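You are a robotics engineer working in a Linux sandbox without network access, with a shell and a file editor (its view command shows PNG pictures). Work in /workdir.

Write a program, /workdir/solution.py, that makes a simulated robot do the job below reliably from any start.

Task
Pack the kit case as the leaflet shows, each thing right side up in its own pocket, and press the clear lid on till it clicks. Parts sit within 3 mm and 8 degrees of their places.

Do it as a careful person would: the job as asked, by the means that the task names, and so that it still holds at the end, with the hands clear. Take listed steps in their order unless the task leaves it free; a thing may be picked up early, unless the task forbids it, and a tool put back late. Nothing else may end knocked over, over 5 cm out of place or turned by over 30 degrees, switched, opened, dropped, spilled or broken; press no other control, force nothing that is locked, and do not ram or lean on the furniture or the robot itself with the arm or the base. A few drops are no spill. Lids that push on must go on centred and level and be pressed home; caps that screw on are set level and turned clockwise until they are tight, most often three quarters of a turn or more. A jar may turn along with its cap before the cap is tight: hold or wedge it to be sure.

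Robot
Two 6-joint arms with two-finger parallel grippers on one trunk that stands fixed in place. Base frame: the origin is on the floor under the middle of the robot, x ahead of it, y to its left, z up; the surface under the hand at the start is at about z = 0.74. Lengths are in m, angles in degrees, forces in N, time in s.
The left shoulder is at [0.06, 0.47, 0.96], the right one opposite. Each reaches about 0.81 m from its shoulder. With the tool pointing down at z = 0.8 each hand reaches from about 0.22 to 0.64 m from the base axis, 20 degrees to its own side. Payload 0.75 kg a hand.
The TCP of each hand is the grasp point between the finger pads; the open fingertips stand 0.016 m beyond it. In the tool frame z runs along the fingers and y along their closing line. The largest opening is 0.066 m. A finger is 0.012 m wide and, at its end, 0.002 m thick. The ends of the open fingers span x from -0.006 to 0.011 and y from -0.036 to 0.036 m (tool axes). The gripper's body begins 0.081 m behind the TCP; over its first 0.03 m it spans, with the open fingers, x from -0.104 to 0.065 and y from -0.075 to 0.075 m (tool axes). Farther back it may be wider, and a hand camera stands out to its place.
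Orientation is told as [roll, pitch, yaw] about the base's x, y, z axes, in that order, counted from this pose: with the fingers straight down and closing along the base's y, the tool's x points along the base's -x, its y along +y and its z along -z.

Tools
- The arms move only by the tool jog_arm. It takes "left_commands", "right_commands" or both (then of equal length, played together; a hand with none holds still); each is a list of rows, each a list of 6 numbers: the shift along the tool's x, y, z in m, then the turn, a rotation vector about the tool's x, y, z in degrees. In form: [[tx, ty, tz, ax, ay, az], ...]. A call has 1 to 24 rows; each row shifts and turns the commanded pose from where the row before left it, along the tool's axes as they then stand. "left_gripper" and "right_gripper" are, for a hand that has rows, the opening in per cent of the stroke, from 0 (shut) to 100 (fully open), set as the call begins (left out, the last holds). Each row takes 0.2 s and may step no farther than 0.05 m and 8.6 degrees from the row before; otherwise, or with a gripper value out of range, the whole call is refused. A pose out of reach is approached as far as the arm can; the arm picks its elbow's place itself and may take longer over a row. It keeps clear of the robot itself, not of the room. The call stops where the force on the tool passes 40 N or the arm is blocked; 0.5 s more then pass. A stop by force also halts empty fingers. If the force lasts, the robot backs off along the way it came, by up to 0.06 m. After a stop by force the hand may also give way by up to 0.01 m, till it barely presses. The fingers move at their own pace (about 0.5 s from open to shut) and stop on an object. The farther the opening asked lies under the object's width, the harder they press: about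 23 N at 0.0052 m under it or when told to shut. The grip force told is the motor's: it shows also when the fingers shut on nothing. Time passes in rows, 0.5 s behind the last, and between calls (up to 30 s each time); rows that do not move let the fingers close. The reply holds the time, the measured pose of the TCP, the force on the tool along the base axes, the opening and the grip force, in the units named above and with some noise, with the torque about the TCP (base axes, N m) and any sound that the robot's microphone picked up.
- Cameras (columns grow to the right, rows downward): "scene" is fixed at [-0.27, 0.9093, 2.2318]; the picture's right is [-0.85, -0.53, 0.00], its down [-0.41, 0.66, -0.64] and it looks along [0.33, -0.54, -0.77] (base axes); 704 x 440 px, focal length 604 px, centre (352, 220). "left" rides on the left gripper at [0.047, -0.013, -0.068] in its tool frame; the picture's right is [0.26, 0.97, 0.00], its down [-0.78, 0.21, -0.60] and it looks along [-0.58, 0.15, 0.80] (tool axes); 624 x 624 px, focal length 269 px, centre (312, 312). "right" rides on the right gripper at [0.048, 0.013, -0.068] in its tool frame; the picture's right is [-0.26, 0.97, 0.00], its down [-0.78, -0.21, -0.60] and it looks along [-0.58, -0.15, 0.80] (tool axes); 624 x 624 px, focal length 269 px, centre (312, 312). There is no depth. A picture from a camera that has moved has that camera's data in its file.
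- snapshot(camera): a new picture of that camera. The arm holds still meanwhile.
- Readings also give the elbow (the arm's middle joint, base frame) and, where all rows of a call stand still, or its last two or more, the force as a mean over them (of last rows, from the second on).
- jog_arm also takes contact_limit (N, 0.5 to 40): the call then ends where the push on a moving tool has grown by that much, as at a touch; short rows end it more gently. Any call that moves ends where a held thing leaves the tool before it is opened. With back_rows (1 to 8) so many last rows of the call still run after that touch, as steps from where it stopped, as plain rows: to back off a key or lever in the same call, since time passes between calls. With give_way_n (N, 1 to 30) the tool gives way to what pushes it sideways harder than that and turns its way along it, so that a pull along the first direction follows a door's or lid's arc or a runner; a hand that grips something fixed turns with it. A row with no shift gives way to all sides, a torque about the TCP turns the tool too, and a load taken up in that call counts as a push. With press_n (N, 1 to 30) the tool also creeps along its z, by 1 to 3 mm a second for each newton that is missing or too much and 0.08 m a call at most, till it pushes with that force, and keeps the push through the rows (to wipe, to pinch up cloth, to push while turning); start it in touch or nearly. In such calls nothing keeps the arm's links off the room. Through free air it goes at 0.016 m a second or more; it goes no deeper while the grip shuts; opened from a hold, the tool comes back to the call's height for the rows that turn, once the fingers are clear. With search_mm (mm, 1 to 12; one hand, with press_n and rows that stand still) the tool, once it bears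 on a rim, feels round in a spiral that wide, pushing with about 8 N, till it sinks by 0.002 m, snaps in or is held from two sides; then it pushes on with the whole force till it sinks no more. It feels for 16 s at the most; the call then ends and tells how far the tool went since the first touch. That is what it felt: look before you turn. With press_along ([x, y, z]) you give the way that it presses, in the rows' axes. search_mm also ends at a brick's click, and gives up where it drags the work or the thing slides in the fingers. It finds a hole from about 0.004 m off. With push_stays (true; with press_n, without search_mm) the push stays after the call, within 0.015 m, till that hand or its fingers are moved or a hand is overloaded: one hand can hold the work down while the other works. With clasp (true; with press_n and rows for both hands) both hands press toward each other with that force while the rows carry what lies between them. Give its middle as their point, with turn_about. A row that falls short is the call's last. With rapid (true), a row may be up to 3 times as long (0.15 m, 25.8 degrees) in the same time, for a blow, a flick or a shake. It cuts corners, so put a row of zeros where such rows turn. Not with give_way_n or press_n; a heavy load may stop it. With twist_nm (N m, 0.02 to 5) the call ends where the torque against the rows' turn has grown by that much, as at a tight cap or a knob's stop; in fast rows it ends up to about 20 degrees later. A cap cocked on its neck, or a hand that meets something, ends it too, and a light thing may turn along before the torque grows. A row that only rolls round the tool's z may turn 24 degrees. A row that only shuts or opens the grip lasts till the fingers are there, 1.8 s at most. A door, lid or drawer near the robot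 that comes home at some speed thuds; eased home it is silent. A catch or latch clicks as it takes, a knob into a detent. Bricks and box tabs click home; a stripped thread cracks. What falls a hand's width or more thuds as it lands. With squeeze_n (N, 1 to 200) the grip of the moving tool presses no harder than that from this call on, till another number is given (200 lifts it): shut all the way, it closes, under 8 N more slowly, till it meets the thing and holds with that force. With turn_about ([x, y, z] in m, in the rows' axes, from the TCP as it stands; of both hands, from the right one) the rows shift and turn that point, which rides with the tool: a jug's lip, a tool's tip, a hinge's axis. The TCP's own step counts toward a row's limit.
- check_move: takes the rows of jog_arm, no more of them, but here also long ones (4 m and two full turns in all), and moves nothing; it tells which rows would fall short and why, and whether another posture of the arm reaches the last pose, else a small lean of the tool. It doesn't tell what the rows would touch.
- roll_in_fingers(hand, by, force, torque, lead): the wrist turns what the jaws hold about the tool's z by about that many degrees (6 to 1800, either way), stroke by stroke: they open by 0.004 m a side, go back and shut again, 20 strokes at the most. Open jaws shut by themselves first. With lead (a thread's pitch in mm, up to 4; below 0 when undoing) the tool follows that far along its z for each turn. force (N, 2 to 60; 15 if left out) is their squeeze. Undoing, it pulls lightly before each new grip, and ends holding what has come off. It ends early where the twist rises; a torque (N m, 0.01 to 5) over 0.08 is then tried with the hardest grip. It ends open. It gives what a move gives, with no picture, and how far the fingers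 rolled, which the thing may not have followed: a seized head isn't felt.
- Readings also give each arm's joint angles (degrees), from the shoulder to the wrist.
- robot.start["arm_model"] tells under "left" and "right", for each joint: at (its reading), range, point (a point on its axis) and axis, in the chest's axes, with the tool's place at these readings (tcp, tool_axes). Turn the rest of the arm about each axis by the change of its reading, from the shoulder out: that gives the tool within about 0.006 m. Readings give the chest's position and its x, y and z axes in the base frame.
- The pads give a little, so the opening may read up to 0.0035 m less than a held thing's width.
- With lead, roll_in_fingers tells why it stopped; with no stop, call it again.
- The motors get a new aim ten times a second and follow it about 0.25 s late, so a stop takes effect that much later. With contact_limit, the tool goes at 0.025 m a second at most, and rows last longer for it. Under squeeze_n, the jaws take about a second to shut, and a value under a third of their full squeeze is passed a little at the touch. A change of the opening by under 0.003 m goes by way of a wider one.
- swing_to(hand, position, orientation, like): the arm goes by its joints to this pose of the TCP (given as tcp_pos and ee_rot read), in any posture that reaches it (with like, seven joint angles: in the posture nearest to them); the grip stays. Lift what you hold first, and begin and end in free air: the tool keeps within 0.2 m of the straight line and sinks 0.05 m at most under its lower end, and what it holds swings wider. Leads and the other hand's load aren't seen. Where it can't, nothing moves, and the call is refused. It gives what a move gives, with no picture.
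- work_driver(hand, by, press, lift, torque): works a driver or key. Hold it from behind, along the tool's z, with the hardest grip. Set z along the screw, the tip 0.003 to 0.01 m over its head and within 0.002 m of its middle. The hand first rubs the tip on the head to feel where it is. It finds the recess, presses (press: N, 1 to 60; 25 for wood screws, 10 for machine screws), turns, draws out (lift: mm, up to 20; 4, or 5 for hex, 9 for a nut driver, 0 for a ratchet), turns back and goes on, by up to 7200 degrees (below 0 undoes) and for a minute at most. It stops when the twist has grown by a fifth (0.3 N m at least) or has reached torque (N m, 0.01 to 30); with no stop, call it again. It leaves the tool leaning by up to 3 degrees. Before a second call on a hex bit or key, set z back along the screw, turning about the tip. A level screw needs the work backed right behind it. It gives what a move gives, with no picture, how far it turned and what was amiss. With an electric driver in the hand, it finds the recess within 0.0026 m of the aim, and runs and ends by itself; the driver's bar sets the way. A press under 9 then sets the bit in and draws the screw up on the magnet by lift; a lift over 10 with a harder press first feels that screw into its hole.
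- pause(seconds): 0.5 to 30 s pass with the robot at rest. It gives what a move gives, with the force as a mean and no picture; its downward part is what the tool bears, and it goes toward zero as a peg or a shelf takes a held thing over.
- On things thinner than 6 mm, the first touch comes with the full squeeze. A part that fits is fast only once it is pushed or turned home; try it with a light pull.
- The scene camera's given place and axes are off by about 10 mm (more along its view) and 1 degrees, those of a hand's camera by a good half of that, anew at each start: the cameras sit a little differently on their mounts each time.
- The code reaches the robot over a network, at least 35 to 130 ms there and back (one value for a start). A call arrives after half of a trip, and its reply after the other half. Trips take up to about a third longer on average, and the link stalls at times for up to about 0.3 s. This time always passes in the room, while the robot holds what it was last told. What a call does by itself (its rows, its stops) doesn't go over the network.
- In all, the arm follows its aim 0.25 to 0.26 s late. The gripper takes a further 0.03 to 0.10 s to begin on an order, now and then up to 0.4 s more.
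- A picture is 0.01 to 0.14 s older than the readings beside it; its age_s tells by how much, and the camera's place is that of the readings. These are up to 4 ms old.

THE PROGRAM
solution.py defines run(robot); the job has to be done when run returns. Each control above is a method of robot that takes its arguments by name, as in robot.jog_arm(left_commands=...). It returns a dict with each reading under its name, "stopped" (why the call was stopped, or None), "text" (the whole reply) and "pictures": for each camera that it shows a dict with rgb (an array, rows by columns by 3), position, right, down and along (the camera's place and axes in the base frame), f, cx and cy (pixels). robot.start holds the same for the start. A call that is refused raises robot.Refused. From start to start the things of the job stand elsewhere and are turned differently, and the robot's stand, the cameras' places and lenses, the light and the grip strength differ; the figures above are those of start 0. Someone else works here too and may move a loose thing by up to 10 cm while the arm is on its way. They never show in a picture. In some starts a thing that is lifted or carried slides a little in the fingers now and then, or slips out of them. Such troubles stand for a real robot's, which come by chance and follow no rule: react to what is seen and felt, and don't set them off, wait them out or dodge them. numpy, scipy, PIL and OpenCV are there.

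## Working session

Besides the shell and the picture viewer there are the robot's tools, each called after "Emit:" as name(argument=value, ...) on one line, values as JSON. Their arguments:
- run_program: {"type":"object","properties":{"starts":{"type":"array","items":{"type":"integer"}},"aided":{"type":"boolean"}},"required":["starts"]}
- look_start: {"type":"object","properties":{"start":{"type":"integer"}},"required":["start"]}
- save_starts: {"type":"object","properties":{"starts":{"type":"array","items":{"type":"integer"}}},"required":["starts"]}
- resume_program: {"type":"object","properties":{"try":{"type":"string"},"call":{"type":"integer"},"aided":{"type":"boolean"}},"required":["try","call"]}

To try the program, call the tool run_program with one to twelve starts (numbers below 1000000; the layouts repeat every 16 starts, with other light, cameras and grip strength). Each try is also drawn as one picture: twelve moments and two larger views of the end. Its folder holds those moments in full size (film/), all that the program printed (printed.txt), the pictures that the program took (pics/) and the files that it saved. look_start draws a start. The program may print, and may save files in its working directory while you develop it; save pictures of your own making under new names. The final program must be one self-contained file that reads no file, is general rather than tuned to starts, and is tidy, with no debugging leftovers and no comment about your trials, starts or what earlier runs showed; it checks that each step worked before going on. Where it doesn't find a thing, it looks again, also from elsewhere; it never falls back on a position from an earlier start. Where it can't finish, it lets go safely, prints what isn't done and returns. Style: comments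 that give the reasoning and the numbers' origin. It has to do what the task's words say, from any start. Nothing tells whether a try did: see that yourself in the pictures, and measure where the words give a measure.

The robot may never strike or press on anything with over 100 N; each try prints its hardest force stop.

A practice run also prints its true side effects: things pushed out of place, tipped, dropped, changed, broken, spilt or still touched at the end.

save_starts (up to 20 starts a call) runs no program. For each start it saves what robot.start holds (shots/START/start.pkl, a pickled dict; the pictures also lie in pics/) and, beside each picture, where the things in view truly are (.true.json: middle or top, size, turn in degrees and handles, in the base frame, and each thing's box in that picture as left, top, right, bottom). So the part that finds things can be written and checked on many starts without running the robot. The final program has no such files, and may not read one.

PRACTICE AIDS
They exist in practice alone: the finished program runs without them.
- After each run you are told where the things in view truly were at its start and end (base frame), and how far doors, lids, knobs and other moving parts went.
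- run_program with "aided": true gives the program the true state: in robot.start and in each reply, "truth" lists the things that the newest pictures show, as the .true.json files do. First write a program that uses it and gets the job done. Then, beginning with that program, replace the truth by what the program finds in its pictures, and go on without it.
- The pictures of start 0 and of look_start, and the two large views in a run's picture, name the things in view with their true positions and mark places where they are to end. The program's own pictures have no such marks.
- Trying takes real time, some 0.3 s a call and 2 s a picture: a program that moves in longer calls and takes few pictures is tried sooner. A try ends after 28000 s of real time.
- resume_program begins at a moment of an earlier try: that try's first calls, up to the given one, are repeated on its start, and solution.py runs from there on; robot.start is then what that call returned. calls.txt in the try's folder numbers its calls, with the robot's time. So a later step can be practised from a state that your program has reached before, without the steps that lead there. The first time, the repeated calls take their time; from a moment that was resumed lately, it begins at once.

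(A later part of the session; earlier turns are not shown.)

```bash
cd /workdir; cat dev/src/30_view.py dev/src/40_case.py
```

```text
# ---------------------------------------------------------------- pictures

def sample(image, pixels):
    """Values of an image at an array of (column, row) places of two or more dimensions."""
    flat = np.ascontiguousarray(pixels, np.float32).reshape(pixels.shape[0], -1, 2)
    values = cv2.remap(image, flat, None, cv2.INTER_LINEAR, borderValue=0)
    return values.reshape(pixels.shape[:-1] + image.shape[2:])


class View:
    """One picture of a hand camera, with the joint angles that it was taken at."""

    def __init__(self, arm, picture, gap):
        self.arm = arm
        self.joints = backward(arm.side, read_camera(picture) @ inverse(arm.read_mount))
        self.rgb = picture["rgb"]
        self.focal = picture["f"]
        self.centre = np.array([picture["cx"], picture["cy"]]) - 0.5  # pixel middles count from 0
        self.gap, self._paints = gap, {}
        self.update()

    def update(self):
        """Takes over the arm's latest calibration, and marks what the fingers hide."""
        self.tool, self.camera = self.arm.true_pose(self.joints), self.arm.camera_pose(self.joints)
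        self.open = self.without([carry(self.tool, finger_corners(self.gap, sign)) for sign in (-1, 1)], 6,
                                 np.pad(np.ones(np.subtract(self.rgb.shape[:2], 6), np.uint8), 3))

    def project(self, points):
        """Pixels of world points; those behind the camera land far outside the picture."""
        local = (points - self.camera[:3, 3]) @ self.camera[:3, :3]
        return local[..., :2] / np.maximum(local[..., 2:], 0.004) * self.focal + self.centre

    def without(self, bodies, border, mask=None):
        """The mask of open pixels, less the convex bodies (sets of world points) and a border."""
        mask = (self.open if mask is None else mask).copy()
        for points in bodies:
            ahead = (points - self.camera[:3, 3]) @ self.camera[:3, 2] > 0.004
            if ahead.sum() > 2:
                hull = cv2.convexHull(np.clip(self.project(points[ahead]), -5000, 5000).round().astype(np.int32))
                cv2.fillConvexPoly(mask, hull, 0)
                cv2.polylines(mask, [hull], True, 0, 2 * border + 1)
        return mask

    def painted(self, paint):
        """1 where the picture has that paint, else 0."""
        if paint not in self._paints:
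            balanced = cv2.GaussianBlur(self.rgb * (MAT_TINT / self.arm.mat_colour).astype(np.float32), (3, 3), 0.6)
            hue, saturation, value = cv2.split(cv2.cvtColor(balanced, cv2.COLOR_RGB2HSV))
            (h0, h1), (s0, s1), (v0, v1) = paint
            in_hue = (hue >= h0) & (hue <= h1) if h0 < h1 else (hue >= h0) | (hue <= h1)
            self._paints[paint] = (in_hue & (saturation >= s0) & (saturation <= s1)
                                   & (value >= v0) & (value <= v1)).astype(np.int8)
        return self._paints[paint].astype(np.float32)

    def from_above(self, image, corner, size, cell, height):
        """The image as it lies on a level plane: columns run along x and rows along y from corner."""
        lens = np.array([[self.focal, 0, self.centre[0]], [0, self.focal, self.centre[1]], [0, 0, 1]])
        plane = np.c_[[cell, 0, 0], [0, cell, 0], np.r_[corner, height] - self.camera[:3, 3]]
        mapping = lens @ self.camera[:3, :3].T @ plane
        out = cv2.warpPerspective(image, mapping, size, flags=cv2.INTER_LINEAR | cv2.WARP_INVERSE_MAP)
        ahead = np.add.outer(mapping[2, 1] * np.arange(size[1]), mapping[2, 0] * np.arange(size[0])) + mapping[2, 2]
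        out[ahead < 0.02] = 0
        return out


def look(arm):
    return View(arm, arm.robot.snapshot(camera=arm.side)["pictures"][arm.side], arm.gap)


# ---------------------------------------------------------------- fitting outlines to edges
# An outline is an array with a row for each point: its place and tangent in the thing's own frame,
# and +1 or -1 where the right or left of the tangent (seen from above) must be the brighter, else 0.

def circle(radius, z, count=32, centre=(0, 0), sign=0):
    angle = np.arange(count) * 2 * np.pi / count
    c, s, one = np.cos(angle), np.sin(angle), np.ones(count)
    return np.c_[centre[0] + radius * c, centre[1] + radius * s, z * one, -s, c, 0 * one, sign * one]


def segment(start, end, count, sign=0):
    """Points along a straight edge, clear of its two corners."""
    start, run = np.asarray(start, float), np.subtract(end, start)
    places = start + np.outer((np.arange(count) + 1) / (count + 1), run)
    return np.c_[places, np.tile(np.r_[run / np.linalg.norm(run), sign], (count, 1))]


def corners(length, width, z, centre=(0, 0)):
    return np.array([(centre[0] + a * length / 2, centre[1] + b * width / 2, z)
                     for a, b in ((1, -1), (1, 1), (-1, 1), (-1, -1))])


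def rectangle(length, width, z, spacing, centre=(0, 0), sign=0):
    points = corners(length, width, z, centre)
    return np.vstack([segment(a, b, max(3, int(np.linalg.norm(b - a) / spacing)), sign)
                      for a, b in zip(points, np.roll(points, -1, 0))])


def moved(place, outline):
    return np.c_[carry(place, outline[:, :3]), outline[:, 3:6] @ place[:3, :3].T, outline[:, 6]]


def find_edges(view, mask, place, outline, reach):
    """Looks reach pixels to either side of each outline point for the best edge.

    Returns for the points in open view: their world places, the image normals, the edges'
    offsets in pixels and their contrast as a share of the brightness there.
    """
    points, tangents = carry(place, outline[:, :3]), outline[:, 3:6] @ place[:3, :3].T
    pixels = view.project(points)
    along = view.project(points + 0.1 * MM * tangents) - pixels
    along /= np.linalg.norm(along, axis=1, keepdims=True) + 1e-12
    normals = np.c_[-along[:, 1], along[:, 0]]
    seen = sample(mask, pixels[:, None] + normals[:, None] * np.array([-2, 0, 2])[:, None]).min(1) > 0
    points, pixels, along, normals, signs = (a[seen] for a in (points, pixels, along, normals, outline[:, 6]))
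    if not seen.any():
        return points, normals, np.zeros(0), np.zeros(0)
    steps = np.arange(-reach - 2, reach + 2.01, 0.5)
    line = pixels[:, None] + normals[:, None] * steps[:, None]
    profile = sum(sample(view.rgb, line + k * along[:, None]).astype(float) for k in (-1, 0, 1)) / 3
    rise = profile[:, 4:] + profile[:, 3:-1] - profile[:, 1:-3] - profile[:, :-4]
    step = np.where(signs[:, None] == 0, np.sqrt((rise ** 2).mean(2)), signs[:, None] * rise.mean(2)) / 2
    step = np.maximum(step, 0) * (sample(mask, line[:, 2:-2]) > 0)
    steps = steps[2:-2]
    peak = (step[:, 1:-1] >= step[:, :-2]) & (step[:, 1:-1] > step[:, 2:])
    best = (step[:, 1:-1] * peak * np.exp(-0.5 * (steps[1:-1] / reach) ** 2)).argmax(1) + 1
    rows = np.arange(len(best))
    before, top, after = (step[rows, best + k] for k in (-1, 0, 1))
    offsets = steps[best] + 0.25 * (after - before) / np.maximum(2 * top - before - after, 1e-6)
    contrast = top * peak[rows, best - 1] / (profile[rows, best + 2].mean(1) + 25)
    return points, normals, np.clip(offsets, -reach - 1, reach + 1), contrast


class Fit:
    """Moves a thing's pose until its outline lies on the edges in one or more views.

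    outline_from(eye) gives the outline as seen from a place in the thing's frame. doubt holds the
    expected error of the first guess, three shifts and three turns in the thing's axes; 0 holds
    one fast. reaches are the search widths in pixels, from coarse to fine.
    """

    def __init__(self, views, masks, outline_from, guess, doubt, reaches, least_contrast=0.06):
        self.place = guess
        prior = 1 / np.maximum(doubt, 1e-7) ** 2
        for reach in reaches:
            slopes, offsets, contrast = self._measure(views, masks, outline_from, reach)
            clear = np.clip(contrast / least_contrast - 1, 0, 1)
            so_far, move = difference(guess, self.place), np.zeros(6)
            noise = max(0.4, reach / 4)
            for spread in (2, 1.4, 1, 1):  # ever less patience with edges that belong to other things
                weights = clear / (1 + ((offsets - slopes @ move) / (spread * noise)) ** 2) ** 2 / noise ** 2
                self.information = slopes.T @ (slopes * weights[:, None])
                move = np.linalg.solve(self.information + np.diag(prior),
                                       slopes.T @ (weights * offsets) - prior * so_far)
            self.place = self.place @ small_move(move)
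        self.seen = len(offsets)
        self.hits = int(((np.abs(offsets - slopes @ move) < 1.0) & (contrast > least_contrast)).sum())
        self.share = self.hits / max(self.seen, 1)

    def _measure(self, views, masks, outline_from, reach):
        found = []
        for view, mask in zip(views, masks):
            outline = outline_from((inverse(self.place) @ view.camera)[:3, 3])
            points, normals, offsets, contrast = find_edges(view, mask, self.place, outline, reach)
            local = (points - view.camera[:3, 3]) @ view.camera[:3, :3]
            pull = np.c_[normals, -(normals * local[:, :2]).sum(1) / local[:, 2]] * view.focal / local[:, 2:]
            pull = pull @ view.camera[:3, :3].T @ self.place[:3, :3]
            found.append((np.c_[pull, np.cross(carry(inverse(self.place), points), pull)], offsets, contrast))
        return (np.concatenate(column) for column in zip(*found))


# ---------------------------------------------------------------- the case
# Its frame has the origin in the middle of the foam's top, x along the long side and y toward the
# row of boxes. Sizes (mm) were measured from many calibrated pictures of the empty case.

FOAM, TRAY = (260 * MM, 170 * MM), (268 * MM, 178 * MM)
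FOAM_TOP, TRAY_RIM, POCKET_DEPTH = TABLE + 22 * MM, TABLE + 12 * MM, 12 * MM
PLAY = 0.72 * MM  # between a part and its pocket, a side


class Kind:
    """A sort of part: a block of length x width x height (mm), or with no width a round one.

    paint is that of its top face; spot, if any, the paint and radius of a mark in its middle.
    bevel is that of its edges, cap the height of its lid, ring the radius of a circle on its top.
    """

    def __init__(self, name, length, width, height, paint, spot=None, bevel=0.5, cap=0.0, ring=0.0):
        self.name, self.round, self.paint, self.spot = name, width is None, paint, spot
        self.length, self.width, self.height = length * MM, (width or length) * MM, height * MM
        self.bevel, self.cap, self.ring = bevel * MM, cap * MM, ring * MM


# A paint is the range of hue (degrees), saturation and value in a picture that is balanced by the
# table's mat, the mat's value being 1. Each is two to three times as wide as the spread seen.
DARK = ((0, 360), (0, 1), (0, 0.56))
MAT = ((190, 214), (0.15, 0.36), (0.66, 1.3))
MAT_TINT = np.array([0.76, 0.91, 1.0])
RED = Kind("red switch box", 72, 20, 23, ((350, 12), (0.35, 1), (0.75, 9)))
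BROWN = Kind("brown switch box", 72, 20, 23, ((13, 33), (0.2, 0.7), (0.45, 1.02)))
BLUE = Kind("blue switch box", 72, 20, 23, ((208, 230), (0.45, 1), (0.9, 9)))
PACK = Kind("controller pack", 40, 26, 23, ((0, 360), (0, 0.13), (1.05, 9)), (((208, 235), (0.3, 1), (0.4, 1.2)), 5))
TIN = Kind("cable tin", 50, None, 24, ((115, 155), (0.22, 1), (0.5, 9)), bevel=1.2, cap=8)
SEAT = Kind("ball seat", 44, None, 22, DARK, (DARK, 9), bevel=0.1, ring=17.9)
BALL = Kind("ball", 34, None, 34, ((250, 285), (0.25, 1), (0.4, 9)))
LUBE = Kind("lube pot", 28, None, 28, ((44, 70), (0.25, 1), (0.95, 9)), bevel=1, cap=9)
VIAL = Kind("screw vial", 19, None, 40, ((13, 38), (0.33, 1), (0.98, 9)), bevel=1, cap=9.8)
KNOB = Kind("knob", 22, None, 22, ((34, 70), (0.2, 1), (0.6, 9)), (((0, 360), (0, 1), (0, 0.7)), 5), bevel=1, ring=6.4)
LEG = Kind("tenting leg", 16, None, 34, DARK, bevel=1, cap=3.6)
RING = Kind("spare ring", 42, None, 5, DARK, (MAT, 8))  # not on the leaflet: only to be kept clear of


class Pocket:
    def __init__(self, kind, x, y, yaw=0.0):
        self.kind, self.filled = kind, False
        self.place = level_pose(x * MM, y * MM, 0, yaw)

    def outline(self):
        """The pocket's lip in the case's frame: dark inside, bright foam outside."""
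        kind = self.kind
        lip = (circle(kind.length / 2 + PLAY, 0, sign=1) if kind.round else
               rectangle(kind.length + 2 * PLAY, kind.width + 2 * PLAY, 0, 4 * MM, sign=1))
        return moved(self.place, lip)


class Case:
    def __init__(self):
        self.place = None
        # In the leaflet's order: its steps 2, 3 and 4.
        self.pockets = [Pocket(RED, -85.35, 60.25), Pocket(BROWN, 0, 60.25), Pocket(BLUE, 85.35, 60.25),
                        Pocket(TIN, 6.0, 0), Pocket(SEAT, -52.2, 0), Pocket(BALL, -102.4, 0),
                        Pocket(PACK, 62.2, 0, 90 * DEG), Pocket(PACK, 104.4, 0, 90 * DEG),
                        Pocket(LUBE, 106.4, -60.2), Pocket(VIAL, 71.3, -60.2),
                        *(Pocket(KNOB, x, -60.2) for x in (39.15, 7.0)),
                        *(Pocket(LEG, x, -60.2) for x in (-24.1, -52.2, -80.3, -108.4))]

    def outline(self):
        return np.vstack([rectangle(*FOAM, 0, 5 * MM, sign=-1)]
                         + [pocket.outline() for pocket in self.pockets if not pocket.filled])

    def fit(self, view, guess, doubt, reaches, mask=None):
        outline = self.outline()
        return Fit([view], [view.open if mask is None else mask], lambda eye: outline, guess, doubt, reaches)

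    def _pattern(self, yaw, cell, size):
        """Bright foam, dark empty pockets and dark tray from above, and where the pattern counts."""
        grid = (np.indices((size, size)).T - (size - 1) / 2) * cell
        local = np.dstack([grid, np.zeros((size, size))]) @ about_z(yaw)
        beyond = (np.abs(local[..., :2]) - np.array(FOAM) / 2).max(2)
        pattern, counts = np.where(beyond < 0, 1, -1).astype(np.float32), beyond < 5 * MM
        for pocket in self.pockets:
            own, kind = carry(inverse(pocket.place), local)[..., :2], pocket.kind
            out = (np.linalg.norm(own, axis=2) - kind.length / 2 if kind.round else
                   (np.abs(own) - [kind.length / 2, kind.width / 2]).max(2))
            pattern[out < 0] = -1
            counts &= (out > 3 * MM) | (not pocket.filled)
        return (pattern - pattern[counts].mean()) * counts

    def search(self, view, mask=None):
        """Finds the case anywhere in a view, by its pattern and then by its edges; else None."""
        cell, size, corner = 3 * MM, 113, np.array([0.0, -0.7])
        grey = np.log(view.rgb.mean(2, dtype=np.float32) + 15)
        top = view.from_above(grey, corner, (330, 440), cell, FOAM_TOP)
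        seen = view.from_above((view.open if mask is None else mask).astype(np.float32), corner, (330, 440), cell, FOAM_TOP) > 0.99
        around = cv2.blur(top * seen, (25, 25)) / (cv2.blur(seen.astype(np.float32), (25, 25)) + 1e-3)
        relief = np.clip(top - around, -0.2, 0.2) * seen
        matches = []
        for yaw in np.arange(0, 360, 4) * DEG:
            _, score, _, at = cv2.minMaxLoc(cv2.matchTemplate(relief, self._pattern(yaw, cell, size), cv2.TM_CCORR))
            matches.append((score, *(corner + (np.array(at) + (size - 1) / 2) * cell), yaw))
        fits = [self.fit(view, level_pose(x, y, FOAM_TOP, yaw), ROUGH_CASE, (9, 7, 5, 4, 3, 2, 2), mask)
                for _, x, y, yaw in sorted(matches, reverse=True)[:4]]
        best = max(fits, key=lambda fit: fit.hits)
        return best if best.hits > 80 and best.share > 0.6 else None


# The task gives some millimetres and up to 6 degrees for an arm that is not calibrated.
ROUGH_CASE = np.array([0.015, 0.015, 0.015, 0.08, 0.08, 0.08])
ERROR_SIZES = np.repeat([2 * DEG, 2 * DEG, 5 * MM, 0.5 * DEG, 6 * MM, 0.5 * DEG], 3)


class Calibration:
    """Solves for both arms' errors and the case's place from sightings of the case."""

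    def __init__(self, arms):
        self.arms, self.sightings = arms, []

    def add(self, view, fit):
        """Keeps where the case lies from the camera, weighted by how well the picture tells it."""
        floor = np.diag(np.repeat([0.1 * MM, 0.03 * DEG], 3) ** 2)  # the readings' own steadiness
        spread = np.linalg.inv(fit.information + np.diag(1 / ROUGH_CASE ** 2)) + floor
        self.sightings.append((view.arm, view.joints, inverse(view.camera) @ fit.place,
                               np.linalg.cholesky(np.linalg.inv(spread)).T))

    def solve(self, case):
        """Updates the arms and the case; returns each sighting's misfit in its own sigmas."""
        def errors_of(arm, values):
            return values[:18] if arm.side == "left" else values[18:36]

        def misfits(values):
            place = level_pose(*values[36:38], FOAM_TOP, values[38])
            return np.array([weight @ difference(arm.camera_pose(q, errors_of(arm, values)) @ seen, place)
                             for arm, q, seen, weight in self.sightings])

        start = np.r_[self.arms["left"].errors, self.arms["right"].errors, case.place[:2, 3], yaw_of(case.place)]
        values = least_squares(lambda v: np.r_[misfits(v).ravel(), v[:36] / np.tile(ERROR_SIZES, 2)], start,
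                               x_scale=0.01, ftol=1e-4).x
        for arm in self.arms.values():
            arm.errors = errors_of(arm, values)
        case.place = level_pose(*values[36:38], FOAM_TOP, values[38])
        return np.sqrt((misfits(values) ** 2).mean(1))
```

```bash
cd /workdir; cat dev/src/50_parts.py dev/src/60_scene.py
```

```text
# ---------------------------------------------------------------- the parts
# A part's frame has its origin in the middle of its foot, z up and x along its length.

def body_points(kind):
    """Points whose convex hull is the part."""
    if kind is BALL:
        radius = kind.length / 2
        return np.vstack([circle(radius * np.sin(a), radius * (1 - np.cos(a)), 12)[:, :3]
                          for a in np.linspace(0, np.pi, 7)])
    if kind.round:
        return np.vstack([circle(kind.length / 2, z, 16)[:, :3] for z in (0, kind.height)])
    return np.vstack([corners(kind.length, kind.width, z) for z in (0, kind.height)])


@lru_cache
def sharp_edges(kind):
    """The part's edges as if they had no bevel, with the normals of the two faces that meet there."""
    up, radius, height = np.array([0, 0, 1.0]), kind.length / 2 - 0.1 * MM, kind.height
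    rims = [circle(radius, z, 48) if kind.round else rectangle(kind.length, kind.width, z, 2 * MM) for z in (height, 0)]
    edges = [(rim, np.tile(way * up, (len(rim), 1)), np.cross(rim[:, 3:6], up)) for rim, way in zip(rims, (1, -1))]
    for corner in [] if kind.round else corners(kind.length, kind.width, 0):
        normals = np.diag(np.sign(corner))
        edges.append((segment(corner, corner + height * up, 6), np.tile(normals[0], (6, 1)), np.tile(normals[1], (6, 1))))
    return [np.vstack(column) for column in zip(*edges)]


def part_outline(kind, eye):
    """The edges of a part that show from eye."""
    radius, height = kind.length / 2, kind.height
    if kind is LID:
        return lid_outline(eye)
    if kind is BALL:
        sight = eye - [0, 0, radius]
        share = radius / np.linalg.norm(sight)
        rim = circle(radius * np.sqrt(1 - share ** 2), radius * share, 48)
        axes = Rotation.align_vectors([sight], [[0, 0, 1]])[0].as_matrix()
        return np.c_[rim[:, :3] @ axes.T + [0, 0, radius], rim[:, 3:6] @ axes.T, rim[:, 6]]

    def facing(edge, normals):
        rays = eye - edge[:, :3]
        return (rays * normals).sum(1) / np.linalg.norm(rays, axis=1)

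    edge, one, other = sharp_edges(kind)
    a, b = facing(edge, one), facing(edge, other)
    # Against the background, a bevel shows the border that it has with the face seen more edge on.
    rim = edge - np.pad(np.where((np.abs(a) > np.abs(b))[:, None], one, other) * kind.bevel, ((0, 0), (0, 4)))
    outline = [rim[a * b < 0]]
    if not kind.cap:  # between two faces that both show, if the narrower is clear of the rim beside it
        crease = edge - np.pad((other if kind.round else (one + other) / 2) * kind.bevel, ((0, 0), (0, 4)))
        outline.append(crease[np.minimum(a, b) * height > 2 * MM][::1 if kind.round else 2])
    else:
        seam = circle(radius - 0.1 * MM, height - kind.cap, 48)
        outline.append(seam[facing(seam, np.cross(seam[:, 3:6], [0, 0, 1])) * (kind.cap - kind.bevel) > 0.8 * MM])
    if kind.ring:
        outline.append(circle(kind.ring, height, 32))
    away = np.hypot(eye[0], eye[1])
    if kind.round and away > radius + 0.15 * eye[2]:
        for angle in np.arctan2(eye[1], eye[0]) + np.array([-1, 1]) * np.arccos(radius / away):
            at = (radius - 0.1 * MM) * np.array([np.cos(angle), np.sin(angle)])
            outline.append(segment([*at, 0], [*at, height], 10))
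    return np.vstack(outline)


def fit_part(kind, views, masks, guess, doubt, reaches):
    return Fit(views, masks, lambda eye: part_outline(kind, eye), guess, doubt, reaches)


def best_fit(kind, views, masks, guess, doubt, shifts):
    """The fit that meets the most edges, of those begun at several shifts from the guess."""
    return max((fit_part(kind, views, masks, guess @ pose(shift), doubt, (7, 5, 3, 2, 2)) for shift in shifts),
               key=lambda fit: fit.hits)


def likeness(kind, views, masks, place):
    """About 1 where the kind's top face shows at that place, near 0 where not; None if out of view."""
    top = kind.height * (0.5 if kind is BALL else 1)
    if kind.round:
        face, beyond = circle(kind.length * 0.36, top, 24), circle(kind.length / 2 + 5 * MM, top, 24)
    else:
        face, beyond = (rectangle(kind.length + grow, kind.width + grow, top, 3 * MM) for grow in (-4 * MM, 8 * MM))
    tests = [(face, kind.paint), (beyond, kind.paint)]
    if kind.spot:
        tests.append((circle(kind.spot[1] * MM * 0.7, top, 12), kind.spot[0]))
    shares = []
    for points, paint in tests:
        seen, matching = 0, 0
        for view, mask in zip(views, masks):
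            pixels = view.project(carry(place, points[:, :3]))[None]
            shown = sample(mask, pixels) > 0
            if shown.any():
                seen, matching = seen + shown.sum(), matching + sample(view.painted(paint), pixels)[shown].sum()
        if seen < 0.3 * len(points):
            return None
        shares.append(matching / seen)
    return (shares[0] - shares[1]) * (0.25 + 0.75 * shares[2] if kind.spot else 1)


# ---------------------------------------------------------------- searching the table
# Maps of the table: columns run along x and rows along y.

MAP_CORNER, MAP_CELL, MAP_SIZE = np.array([0.0, -0.84]), 2 * MM, (520, 800)
ON_TABLE = np.array([6 * MM, 6 * MM, 1.5 * MM, 0, 0, 0.15])  # doubt for a thing known to stand level


def to_cells(points):
    return (np.asarray(points)[..., :2] - MAP_CORNER) / MAP_CELL


def from_cells(column, row):
    return MAP_CORNER + np.array([column, row]) * MAP_CELL


def disc(radius):
    reach = int(radius / MAP_CELL) + 1
    return (np.hypot(*(np.indices((2 * reach + 1,) * 2) - reach)) * MAP_CELL <= radius).astype(np.uint8)


def fill(chart, points, value):
    """Sets the convex hull of world points to that value in a map."""
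    cv2.fillConvexPoly(chart, cv2.convexHull((to_cells(points) * 16).astype(np.int32)), value, shift=4)


def mosaic(views, masks, images, height):
    """The mean of the views' images on a level plane, and how well each cell is seen.

    A view counts up to 55 degrees off the vertical, and the more the steeper it looks.
    """
    total, weight = np.zeros(MAP_SIZE[::-1], np.float32), np.zeros(MAP_SIZE[::-1], np.float32)
    for view, mask, image in zip(views, masks, images):
        rows, columns = np.indices(mask.shape, np.float32)
        rays = np.dstack([(columns - view.centre[0]) / view.focal, (rows - view.centre[1]) / view.focal, rows * 0 + 1])
        steep = -(rays @ view.camera[2, :3]) / np.linalg.norm(rays, axis=2)
        trust = (np.maximum(steep - 0.57, 0) * mask).astype(np.float32)
        flat = view.from_above(np.dstack([trust * image.astype(np.float32), trust]), MAP_CORNER, MAP_SIZE, MAP_CELL, height)
        total, weight = total + flat[..., 0], weight + flat[..., 1]
    return total / (weight + 1e-4), weight


def search_parts(kind, views, masks, count, base=TABLE):
    """Up to count places where that kind stands upright, the most convincing first."""
    top = base + kind.height * (0.5 if kind is BALL else 1)
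    paint, weight = mosaic(views, masks, [view.painted(kind.paint) for view in views], top)
    inner, outer = disc(kind.length / 2), disc(kind.length / 2 + 7 * MM)
    inner = np.pad(inner, (len(outer) - len(inner)) // 2).astype(np.float32)
    area = inner.sum() if kind.round else kind.length * kind.width / MAP_CELL ** 2
    response = cv2.filter2D(paint, -1, inner / area - (outer - inner) / (outer - inner).sum())
    found = []
    for _ in range(count + 5):
        _, best, _, at = cv2.minMaxLoc(response)
        if best < 0.15:
            break
        cv2.circle(response, at, int(kind.length * 0.6 / MAP_CELL), 0, -1)
        centre, yaw = from_cells(*at), 0.0
        if not kind.round:  # the paint's own middle and long axis
            cells = np.argwhere(paint > 0.3)[:, ::-1]
            cells = cells[np.linalg.norm(cells - at, axis=1) * MAP_CELL < np.hypot(kind.length, kind.width) * 0.55]
            if len(cells) < 10:
                continue
            middle, (a, b), angle = cv2.minAreaRect(cells.astype(np.float32))
            centre, yaw = from_cells(*middle), (angle + 90 * (a < b)) * DEG
        near = [k for k, view in enumerate(views)
                if np.linalg.norm(view.camera[:2, 3] - centre) < 1.3 * (view.camera[2, 3] - top)]
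        if not near:
            continue
        shown = [views[k] for k in near], [masks[k] for k in near]
        fit = fit_part(kind, *shown, level_pose(*centre, base, yaw), ON_TABLE * [1, 1, 1, 1, 1, not kind.round], (5, 3, 2, 2))
        score = (likeness(kind, *shown, fit.place) or 0) * fit.share
        if score > 0.25 and all(np.linalg.norm(fit.place[:2, 3] - other[:2, 3]) > kind.width * 0.8 for _, other in found):
            found.append((score, level_pose(*fit.place[:2, 3], base, yaw_of(fit.place))))
    return sorted(found, key=lambda entry: -entry[0])[:count]


# ---------------------------------------------------------------- the lid and the leaflet
# The lid is a clear box as large as the tray, with a dark band round its foot and a dark handle.
# Its frame is in the middle of the foot, x along the long side.

LID_WALL, LID_BAND, LID_HEIGHT = 3 * MM, 4 * MM, 44 * MM
LID = Kind("lid", 70, 14, 70, DARK)  # the sizes are its handle's, by which it is held
# The leaflet is a sheet that leans back from the robot; its frame is in the middle of its foot.
LEAFLET_WIDTH, LEAFLET_SLOPE, LEAFLET_LEAN = 0.41, 0.30, 29 * DEG
PAPER = ((0, 360), (0, 0.17), (0.8, 9))


def lid_outline(eye):
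    """The two edges that bound the dark band on each side as seen from eye, and the handle's top."""
    foot, edges = corners(*TRAY, 0), [rectangle(LID.length, LID.width, LID.height, 3 * MM)]
    for a, b in zip(foot, np.roll(foot, -1, 0)):
        length = np.linalg.norm(b - a)
        outward = np.cross(b - a, [0, 0, 1]) / length
        from_outside = outward @ (eye - a) > 0
        for inset, z, sign in ((0, LID_BAND * (not from_outside), 1), (LID_WALL, LID_BAND * from_outside, -1)):
            shift = np.array([0, 0, z]) - outward * inset
            edges.append(segment(a + shift, b + shift, int(length / (6 * MM)), sign))
    return np.vstack(edges)


def best_match(chart, pattern, yaws, size):
    """The level place (x, y, yaw) at which a pattern, given as a function of x and y, suits a map best."""
    grid = (np.indices((size, size)).T - (size - 1) / 2) * MAP_CELL
    padded, best = np.pad(chart, size // 2), (-np.inf,)
    for yaw in yaws:
        template = pattern(*np.moveaxis(grid @ about_z(yaw)[:2, :2], -1, 0)).astype(np.float32)
        _, score, _, at = cv2.minMaxLoc(cv2.matchTemplate(padded, template / np.abs(template).sum(), cv2.TM_CCORR))
        best = max(best, (score, *from_cells(*at), yaw))
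    return best


def search_lid(views, masks):
    """The lid standing on the table, found by its band, a thin dark rectangle; else None."""
    grey, weight = mosaic(views, masks, [view.rgb.mean(2) / view.arm.mat_colour.mean() for view in views],
                          TABLE + LID_BAND / 2)
    grey[weight < 0.01] = 1
    valleys = np.minimum(cv2.morphologyEx(grey, cv2.MORPH_BLACKHAT, disc(7 * MM)), 0.15)
    _, x, y, yaw = best_match(
        cv2.GaussianBlur(valleys, (0, 0), 1),
        lambda x, y: np.abs(np.maximum(np.abs(x) - TRAY[0] / 2, np.abs(y) - TRAY[1] / 2) + LID_WALL / 2) < 2 * MM,
        np.arange(0, 180, 2.5) * DEG, 165)
    fit = Fit(views, masks, lid_outline, level_pose(x, y, TABLE, yaw), ON_TABLE, (5, 3, 2, 2))
    return fit if fit.hits > 100 and fit.share > 0.4 else None


def search_leaflet(views, masks):
    """The leaflet's foot: a long strip of paper with the mat before it and beyond its ends."""
    paper, _ = mosaic(views, masks, [view.painted(PAPER) - view.painted(MAT) for view in views], TABLE + 8 * MM)

    def pattern(x, y):
        strip, across = (x > 0) & (x < 0.012), np.abs(y) - LEAFLET_WIDTH / 2
        return (strip & (across < 0)) * 1.0 - ((x < -0.006) & (x > -0.018) & (across < 0)) - (strip & (across > 0) & (across < 0.03))

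    score, x, y, yaw = best_match(paper, pattern, np.arange(-40, 41, 2) * DEG, 241)
    return level_pose(x, y, TABLE, yaw) if score > 0.3 else None


def leaflet_points(leaflet):
    back, top = LEAFLET_SLOPE * np.sin(LEAFLET_LEAN), LEAFLET_SLOPE * np.cos(LEAFLET_LEAN)
    return carry(leaflet, [(x, side * LEAFLET_WIDTH / 2, z) for x, z in ((0, 0), (back, top), (back, 0)) for side in (-1, 1)])


# ---------------------------------------------------------------- what stands where

class Part:
    def __init__(self, kind, place):
        self.kind, self.place = kind, place

    @property
    def points(self):
        return carry(self.place, body_points(self.kind))


def lid_bodies(lid, height=LID_HEIGHT):
    """The lid's box up to a height (the band alone hides anything), and its handle."""
    handle = [corners(LID.length, LID.width, z) for z in (LID_HEIGHT, LID.height)]
    return [carry(lid, np.r_[corners(*TRAY, 0), corners(*TRAY, height)]), carry(lid, np.vstack(handle))]


class Terrain:
    """The height of whatever stands on the table, widened by ever larger margins."""
    MARGINS = np.array([0, 2, 4, 8, 16]) * MM

    def __init__(self, bodies, leaflet, strange):
        self.heights = np.full(MAP_SIZE[::-1], TABLE, np.float32)
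        for points in sorted(bodies, key=lambda points: points[:, 2].max()):
            fill(self.heights, points, float(points[:, 2].max()))
        if leaflet is not None:
            ramp = np.zeros_like(self.heights)
            back = LEAFLET_SLOPE * np.sin(LEAFLET_LEAN)
            for start in np.arange(0, back, MAP_CELL):
                fill(ramp, carry(leaflet, corners(back - start, LEAFLET_WIDTH, 0, ((back + start) / 2, 0))),
                     TABLE + (start + MAP_CELL) / np.tan(LEAFLET_LEAN))
            self.heights = np.maximum(self.heights, ramp)
        self.maps = [cv2.dilate(self.heights, disc(margin)) for margin in self.MARGINS]
        # What is neither mat nor known is taken to be as tall as the tallest thing on the bench.
        self.wary = np.maximum(self.maps[-1], np.where(strange, TABLE + 0.075, 0))

    @staticmethod
    def _over(chart, points):
        cells = np.clip(to_cells(points) + 0.5, 0, np.array(MAP_SIZE) - 1).astype(int)
        return (points[..., 2] - chart[cells[..., 1], cells[..., 0]]).min(-1)

    def headroom(self, points):
        """How far sets of points are above all things, with the widest margin."""
        return self._over(self.wary, points)

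    def crowding(self, points):
        """A cost for sets of points that grows as they come near to things, till they touch."""
        costs = (np.inf, 6, 2, 0.6, 0.2)
        total = sum(np.where(self._over(chart, points) < 0.5 * MM, cost, 0) for chart, cost in zip(self.maps, costs))
        return total + 0.3 * (self.headroom(points) < 0)


class Scene:
    def __init__(self):
        self.case, self.lid, self.leaflet, self.loose = Case(), None, None, []
        self.bare = np.zeros(MAP_SIZE[::-1], bool)     # where nothing but mat and known things was seen
        self.strange = np.zeros(MAP_SIZE[::-1], bool)  # where something large and unknown was seen

    def seat(self, pocket, case=None):
        """Where the foot of a pocket's part belongs."""
        return (self.case.place if case is None else case) @ raised(pocket.place, -POCKET_DEPTH)

    def case_body(self):
        return carry(self.case.place, np.r_[corners(*TRAY, 0), corners(*TRAY, TABLE - FOAM_TOP)])

    def packed_bodies(self, skip=None):
        return [carry(self.seat(pocket), body_points(pocket.kind)).clip([-9, -9, FOAM_TOP], 9)
                for pocket in self.case.pockets if pocket.filled and pocket is not skip]

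    def bodies(self, skip=None, lid_height=LID_BAND):
        """All but the case itself and one part, as convex sets of points."""
        found = [part.points for part in self.loose if part is not skip] + self.packed_bodies(skip)
        if self.lid is not None:
            box, handle = lid_bodies(self.lid.place, lid_height)
            found += [box, handle] if self.lid is not skip else [box] * (lid_height == LID_HEIGHT)
        return found

    def terrain(self, skip=None):
        return Terrain(self.bodies(skip, LID_HEIGHT) + [self.case_body()], self.leaflet, self.strange)

    def take_stock(self, views):
        """Finds the leaflet, the lid and all parts that are still to be packed in views of the table."""
        self.loose, self.lid = [], None
        masks = [view.without(self.bodies() + [self.case_body()], 2) for view in views]

        def explain(bodies):
            masks[:] = [view.without(bodies, 2, mask) for view, mask in zip(views, masks)]

        if self.leaflet is None:
            self.leaflet = search_leaflet(views, masks)
        if self.leaflet is not None:
            explain([leaflet_points(self.leaflet)])
        lid = search_lid(views, masks)
        if lid:
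            self.lid = Part(LID, levelled(lid.place, TABLE))
            explain(lid_bodies(self.lid.place, LID_BAND))
        # Plain colours first: what they explain can no longer be taken for a part of a like colour.
        for kind in (RED, BLUE, BROWN, PACK, TIN, BALL, SEAT, LUBE, KNOB, VIAL, RING, LEG):
            count = sum(pocket.kind is kind and not pocket.filled for pocket in self.case.pockets) + (kind is RING)
            parts = [Part(kind, place) for _, place in search_parts(kind, views, masks, count)] if count else []
            self.loose += parts
            explain([part.points for part in parts])
        mat, weight = mosaic(views, masks, [view.painted(MAT) for view in views], TABLE)
        known = np.zeros(MAP_SIZE[::-1], np.uint8)
        for points in self.bodies() + [self.case_body()]:
            fill(known, points, 1)
        known = cv2.dilate(known, disc(8 * MM)) > 0
        self.bare = known | ((mat > 0.4) & (weight > 0.01))
        self.strange = cv2.morphologyEx((~self.bare & (weight > 0.01)).astype(np.uint8), cv2.MORPH_OPEN, disc(12 * MM)) > 0

    def free_spots(self, terrain, radius):
        """Places on a 3 cm grid with that much bare mat all round them."""
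        room = cv2.distanceTransform((self.bare & (terrain.heights < TABLE + MM)).astype(np.uint8), cv2.DIST_L2, 5)
        step = int(0.03 / MAP_CELL)
        return [from_cells(column, row) for row, column in np.argwhere(room[::step, ::step] * MAP_CELL > radius) * step]
```

```bash
cd /workdir; cat dev/src/70_plan.py dev/src/80_robot.py
```

```text
# ---------------------------------------------------------------- choosing a grasp
# Far places are reached only with the fingers leaning outward. A part keeps the lean that it was
# taken with, so one lean has to suit both ends; where none does, it is set down on the way.

PAD = np.array([3, 0, 10]) * MM  # the spot on the pads that is put on the part: 6 mm from the tips
TILTS = np.arange(-30, 56, 5) * DEG
HOVER = 0.05                     # over a grasp: high enough to see under the part that is held
SPARE_AT_PICK, SPARE_AT_RELEASE = 14 * MM, 5 * MM  # opening beyond the part's width
RELAY_COST = 5


def grip_height(kind):
    """Of PAD over the part's foot: near the top, as the lower half sinks into the pocket."""
    if kind is BALL:
        return kind.height / 2
    return kind.height - (11 * MM if kind is LID else 6 * MM + 0.35 * (kind.height - 22 * MM))


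def sink_depth(kind, tilt):
    """How deep a part goes into its pocket while the lowest corner of the tips stays 2 mm over the foam."""
    tips = grip_height(kind) - (TIP - PAD)[2] * np.cos(tilt) - 5 * MM * np.abs(np.sin(tilt))
    return np.minimum(tips - 2 * MM, POCKET_DEPTH - 2 * MM)


def opening(kind, spare):
    return min(kind.width + spare, FULL_GAP)


def ways_of(kind):
    """The ways to hold a part: the tool's pose in its frame, the lean, and a cost for each."""
    shifts = [0.0] if kind.length < 0.06 or kind is LID else [0.0, -15 * MM]  # a long one may be taken nearer by
    tilt, shift = (a.ravel() for a in np.meshgrid(TILTS, shifts))
    grasps = pose(np.outer(shift, [1, 0, 0]) + [0, 0, grip_height(kind)], hand_rotation(0 * tilt, tilt)) @ pose(-PAD)
    return grasps, tilt, (tilt / (25 * DEG)) ** 2 + (shift != 0) * 1.0


def turns_of(kind, rolls=(0,)):
    """The turns that leave a part as it is, each rolled about the grip, and a cost for each.

    The pads square up a part that they meet rolled, so it ends up in the fingers all the same.
    """
    heading, roll = (a.ravel() * DEG for a in np.meshgrid(np.arange(0, 360, 10 if kind.round else 180), rolls))
    grip = pose([0, 0, grip_height(kind)])
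    rolled = grip @ pose(rotation=turn(np.outer(roll, [1, 0, 0]))) @ inverse(grip)
    return pose(rotation=about_z(heading)) @ rolled, np.abs(roll) / DEG * 0.7


def grasp_costs(arm, tools, terrain, gap):
    """How awkward each of the tool poses is; infinite where out of reach or in something's way."""
    q = arm.joints_for(tools)
    room = np.minimum(room_in_joints(q), room_in_joints(arm.joints_for(raised(tools, HOVER))))
    costs = np.full(room.shape, np.inf)
    fine = room > 0
    # A hand that looks outward has its camera on the free side and its wrist far from any end.
    costs[fine] = (terrain.crowding(carry(tools[fine], gripper_points(gap))) + 3 / (1 + room[fine] / (2 * DEG)) ** 1.5
                   + 0.2 * q[fine][:, 5] ** 2 + 0.5 * q[fine][:, 3] ** 2 + (35 * DEG / q[fine][:, 2]) ** 4)
    return costs


class Move:
    """An arm takes a part at place @ take @ grasp and lets it go at goal @ leave @ grasp.

    spot is the goal where that is only a stop on the way.
    """

    def __init__(self, cost, arm, grasp, tilt, take, leave, spot):
        self.cost, self.arm, self.grasp, self.tilt = cost, arm, grasp, tilt
        self.take, self.leave, self.spot = take, leave, spot


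def plan_move(arms, scene, part, goal):
    """The best next move of a part toward its goal, straight there or to a spot between; else None."""
    kind, terrain = part.kind, scene.terrain(skip=part)
    grasps, tilts, way_costs = ways_of(kind)

    def options(places, spare, rolls=(0,)):
        """By arm and way, the least cost of a grasp there and the turn that has it."""
        turns, turn_costs = turns_of(kind, rolls)
        tools = places @ turns @ grasps[:, None]
        costs = np.array([grasp_costs(arm, tools, terrain, opening(kind, spare)) for arm in arms]) + turn_costs
        return costs.min(2), turns[costs.argmin(2)]

    def best(start, end, spot=None):
        total = start[0] + end[0] + way_costs
        k, way = np.unravel_index(total.argmin(), total.shape)
        return Move(total[k, way], arms[k], grasps[way], tilts[way], start[1][k, way], end[1][k, way], spot)

    start = options(part.place, SPARE_AT_PICK, (0,) if kind.round else (0, -8, 8, -16, 16))
    short = (POCKET_DEPTH - sink_depth(kind, tilts)) * (kind is not LID)
    end = options(pose(np.outer(short, [0, 0, 1]))[:, None] @ goal, SPARE_AT_RELEASE)
    move = best(start, end)
    least = (start[0] + way_costs).min() + (end[0] + way_costs).min() + RELAY_COST
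    if move.cost > least:
        reach = np.hypot(*TRAY) / 2 if kind is LID else kind.length / 2
        spots = sorted(scene.free_spots(terrain, reach + 15 * MM),
                       key=lambda spot: max(np.linalg.norm(spot - SHOULDER[side][:2]) for side in SIDES))
        for spot in spots[:12] + spots[12:200:8]:
            for yaw in [0] if kind.round else np.arange(0, 180, 30) * DEG:
                place = level_pose(*spot, TABLE, yaw)
                between = options(place, SPARE_AT_PICK)
                first = best(start, between, place)
                first.cost += best(between, end).cost + RELAY_COST
                if first.cost < move.cost:
                    move = first
            if move.cost < least + 0.5:
                break
    return move if np.isfinite(move.cost) else None


# ---------------------------------------------------------------- the way through the air

def sweep(arm, start, end, speed=0.035):
    """Joint angles that change evenly from start to end, about speed metres and 7 degrees a row."""
    apart = np.linalg.norm(forward(arm.side, end)[:3, 3] - forward(arm.side, start)[:3, 3])
    count = int(max(np.abs(end - start).max() / (7 * DEG), apart / speed)) + 1
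    return [start + (end - start) * k / count for k in range(1, count + 1)]


def route(arm, goal, terrain, points):
    """The lowest way to a tool pose that keeps points (tool axes) 15 mm above all things.

    Straight up, across, and straight down; where the leaflet juts into the sweep, or the height
    is out of reach, the arm draws in toward its shoulder on the way.
    """
    start, options = arm.tool, []
    for extra in np.arange(0, 0.2, 0.01):
        level = min(start[2, 3], goal[2, 3]) + extra
        ends = [raised(end, max(0, level - end[2, 3])) for end in (start, goal)]
        first, last = (arm.joints_for(end) for end in ends)
        for draw_in in (0, 0.05, 0.12):
            stops = [first, last]
            if draw_in:
                for share in (0.15, 0.85):
                    middle = arm.true_pose(first + (last - first) * share)
                    inward = (SHOULDER[arm.side] - middle[:3, 3]) * [1, 1, 0]
                    stops.insert(-1, arm.joints_for(pose(inward / np.linalg.norm(inward) * draw_in) @ middle))
            if room_in_joints(np.array(stops)).min() < -3 * DEG:
                continue
            across = [q for a, b in zip(stops, stops[1:]) for q in sweep(arm, a, b)]
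            checked = [first] + [q for a, b in zip(stops, stops[1:]) for q in sweep(arm, a, b, 0.015)]
            headroom = terrain.headroom(carry(np.array([arm.true_pose(q) for q in checked]), points)).min()
            options.append((min(headroom, 15 * MM), -extra - draw_in, ends, across))
        if options and max(option[0] for option in options) >= 15 * MM:
            break
    headroom, _, ends, across = max(options, key=lambda option: option[:2], default=(-1, 0, 0, 0))
    if headroom < 0:
        raise Trouble(f"the {arm.side} arm has no clear way")
    up = arm.straight(ends[0]) if ends[0][2, 3] > start[2, 3] + MM else []
    down = arm.straight(goal, start=ends[1]) if ends[1][2, 3] > goal[2, 3] + MM else []
    return up + across + down


# ---------------------------------------------------------------- getting to know the scene

# Tool places (x, y, heading, tilt; degrees) for the left arm, mirrored for the right one. From
# SURVEY_HEIGHT their views overlap and cover all of the table that the arms reach.
SURVEY = ((0.30, 0.10, -60, -8), (0.44, 0.08, -10, 0), (0.58, 0.16, -15, 18), (0.58, 0.32, -10, 0),
          (0.58, 0.52, 20, 0), (0.32, 0.30, 0, -10), (0.36, 0.52, 10, -10))
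SURVEY_HEIGHT = 0.94
FIRST_LOOKS = ((0.42, 0.12, -45, 0), (0.36, 0.02, -45, 0), (0.32, 0.08, -20, 10), (0.42, 0.2, -80, 5), (0.3, 0.2, -30, 10))
REST = (0.30, 0.52, 0, 0)
COARSE = (9, 7, 5, 4, 3, 2, 2)  # search widths (pixels) for an edge fit from a rough guess


def mirrored(arm, place, height):
    x, y, heading, tilt = place
    sign = 1 if arm.side == "left" else -1
    return pose([x, sign * y, height], hand_rotation(sign * heading * DEG, tilt * DEG))


def calibration_postures(arm, case, view, count):
    """Postures far apart from one another that all show the case well, clear of things behind it."""
    draw, tries = np.random.default_rng(0).uniform, 3000
    centre = case.place[:3, 3]
    spots = np.c_[centre[:2] + draw(-0.25, 0.25, (tries, 2)), draw(0.87, 1.03, tries)]
    out = spots - SHOULDER[arm.side]
    headings = np.arctan2(out[:, 1], out[:, 0]) + draw(-110, 110, tries) * DEG
    rolls = turn(np.outer(draw(-25, 25, tries) * DEG, [1, 0, 0]))
    tools = pose(spots, hand_rotation(headings, draw(-30, 25, tries) * DEG) @ rolls)
    joints, cameras = arm.joints_for(tools), tools @ inverse(view.tool) @ view.camera
    local = carry(inverse(cameras), carry(case.place, case.outline()[::6, :3]))
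    shown = sample(view.open, local[..., :2] / np.maximum(local[..., 2:], 0.004) * view.focal + view.centre) > 0
    body, far_edge = carry(tools, gripper_points(FULL_GAP)[::5]), carry(case.place, corners(*TRAY, 0))[:, 0].max()
    good = np.flatnonzero((room_in_joints(joints) > 8 * DEG) & (shown.mean(1) > 0.8)
                          & (body[..., 2].min(1) > TABLE + 0.11) & (body[..., 0].max(1) < far_edge + 0.05))
    sight = cameras[good, :3, 3] - centre
    good = good[np.argsort((sight ** 2).sum(1) / sight[:, 2])[:max(60, len(good) // 2)]]  # near and steep
    chosen = [arm.joints]
    for _ in range(min(count, len(good))):
        apart = np.linalg.norm((joints[good, None] - np.array(chosen)) * [3, 2, 2, 2, 2, 1], axis=2).min(1)
        chosen.append(joints[good[apart.argmax()]])
    return chosen[1:]


class Bench:
    """Both arms, and what they know of the table. One arm works while the other rests aside."""

    def __init__(self, robot):
        self.arms = {side: Arm(robot, side) for side in SIDES}
        self.scene = Scene()
        self.working = None

    def travel(self, arm, goal, load=(), gap=None, skip=None):
        """Takes the arm, with load (points in tool axes), to a tool pose over all things."""
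        if self.working is not arm:
            self.rest()
        self.working = arm
        points = np.vstack([gripper_points(FULL_GAP if gap is None else gap), np.reshape(load, (-1, 3))])
        arm.follow(route(arm, goal, self.scene.terrain(skip), points), None if len(load) else gap)

    def rest(self):
        if self.working is not None:
            self.travel(self.working, mirrored(self.working, REST, 1.02), gap=FULL_GAP)
            self.working = None

    def calibrate(self):
        """Shows each arm the case from many postures, then the table; returns views of the table."""
        case, calibration, views = self.scene.case, Calibration(self.arms), []

        def swing(arm, q):
            arm.follow(sweep(arm, arm.joints, q))

        def sight(arm):
            view = look(arm)
            fit = None if case.place is None else case.fit(view, case.place, ROUGH_CASE, COARSE)
            if fit is None or fit.share < 0.6 or fit.hits < 80:
                fit = case.search(view)
            if fit is not None:
                case.place = fit.place if case.place is None else case.place
                calibration.add(view, fit)
                misfits = calibration.solve(case)
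                note(arm.side, view.index, fit.hits, fit.share, 'misfit', misfits[-1], misfits.max())  # dev
                view.update()
                return view

        left = self.arms["left"]
        swing(left, left.joints_for(mirrored(left, REST, 1.02)))
        for arm in (self.arms["right"], left):
            for place in FIRST_LOOKS:
                swing(arm, arm.joints_for(mirrored(arm, place, 1.0)))
                view = sight(arm)
                if view:
                    break
            else:
                raise Trouble(f"the {arm.side} hand does not find the case")
            own, postures = [view], calibration_postures(arm, case, view, 10)
            while postures:
                swing(arm, postures.pop(np.argmin([np.abs(q - arm.joints).max() for q in postures])))
                own.append(sight(arm))
            own = [view for view in own if view]
            around = carry(case.place, rectangle(0.33, 0.24, TABLE - FOAM_TOP, 5 * MM)[:, :3])
            pixels = [view.project(around)[None] for view in own]
            arm.mat_colour = np.median(np.vstack([sample(view.rgb, at)[sample(view.open, at) > 0]
                                                  for view, at in zip(own, pixels)]), 0)
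            views += own[::3]
            for place in SURVEY:
                swing(arm, arm.joints_for(mirrored(arm, place, SURVEY_HEIGHT)))
                views.append(look(arm))
                fit = case.fit(views[-1], case.place, ROUGH_CASE / 5, (4, 3, 2, 2))
                if fit.hits > 150 and fit.share > 0.6:
                    calibration.add(views[-1], fit)
            misfits = calibration.solve(case)
            note('misfits', misfits)  # dev
            swing(arm, arm.joints_for(mirrored(arm, REST, 1.02)))
        for view in views:
            view.update()
        return views

    def survey(self):
        """Looks over the whole table anew."""
        views = []
        for arm in sorted(self.arms.values(), key=lambda arm: arm is not self.working):
            for place in SURVEY:
                self.travel(arm, mirrored(arm, place, SURVEY_HEIGHT), gap=FULL_GAP)
                views.append(look(arm))
        self.find_case(views)
        self.scene.take_stock(views)

    def find_case(self, views):
        case = self.scene.case
        outline = case.outline()

        def fit_at(place):
            case.place = levelled(place, FOAM_TOP)
            masks = [view.without(self.scene.packed_bodies(), 2) for view in views]
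            return Fit(views, masks, lambda eye: outline, case.place, ON_TABLE, (5, 3, 2, 2))

        fit = fit_at(case.place)
        note('find_case', fit.hits, fit.share)  # dev
        if fit.share < 0.5:
            guesses = [found.place for found in map(case.search, views) if found]
            fit = max([fit] + [fit_at(guess) for guess in guesses], key=lambda fit: fit.hits)
            note('find_case again', len(guesses), fit.hits, fit.share)  # dev
        case.place = levelled(fit.place, FOAM_TOP)
```

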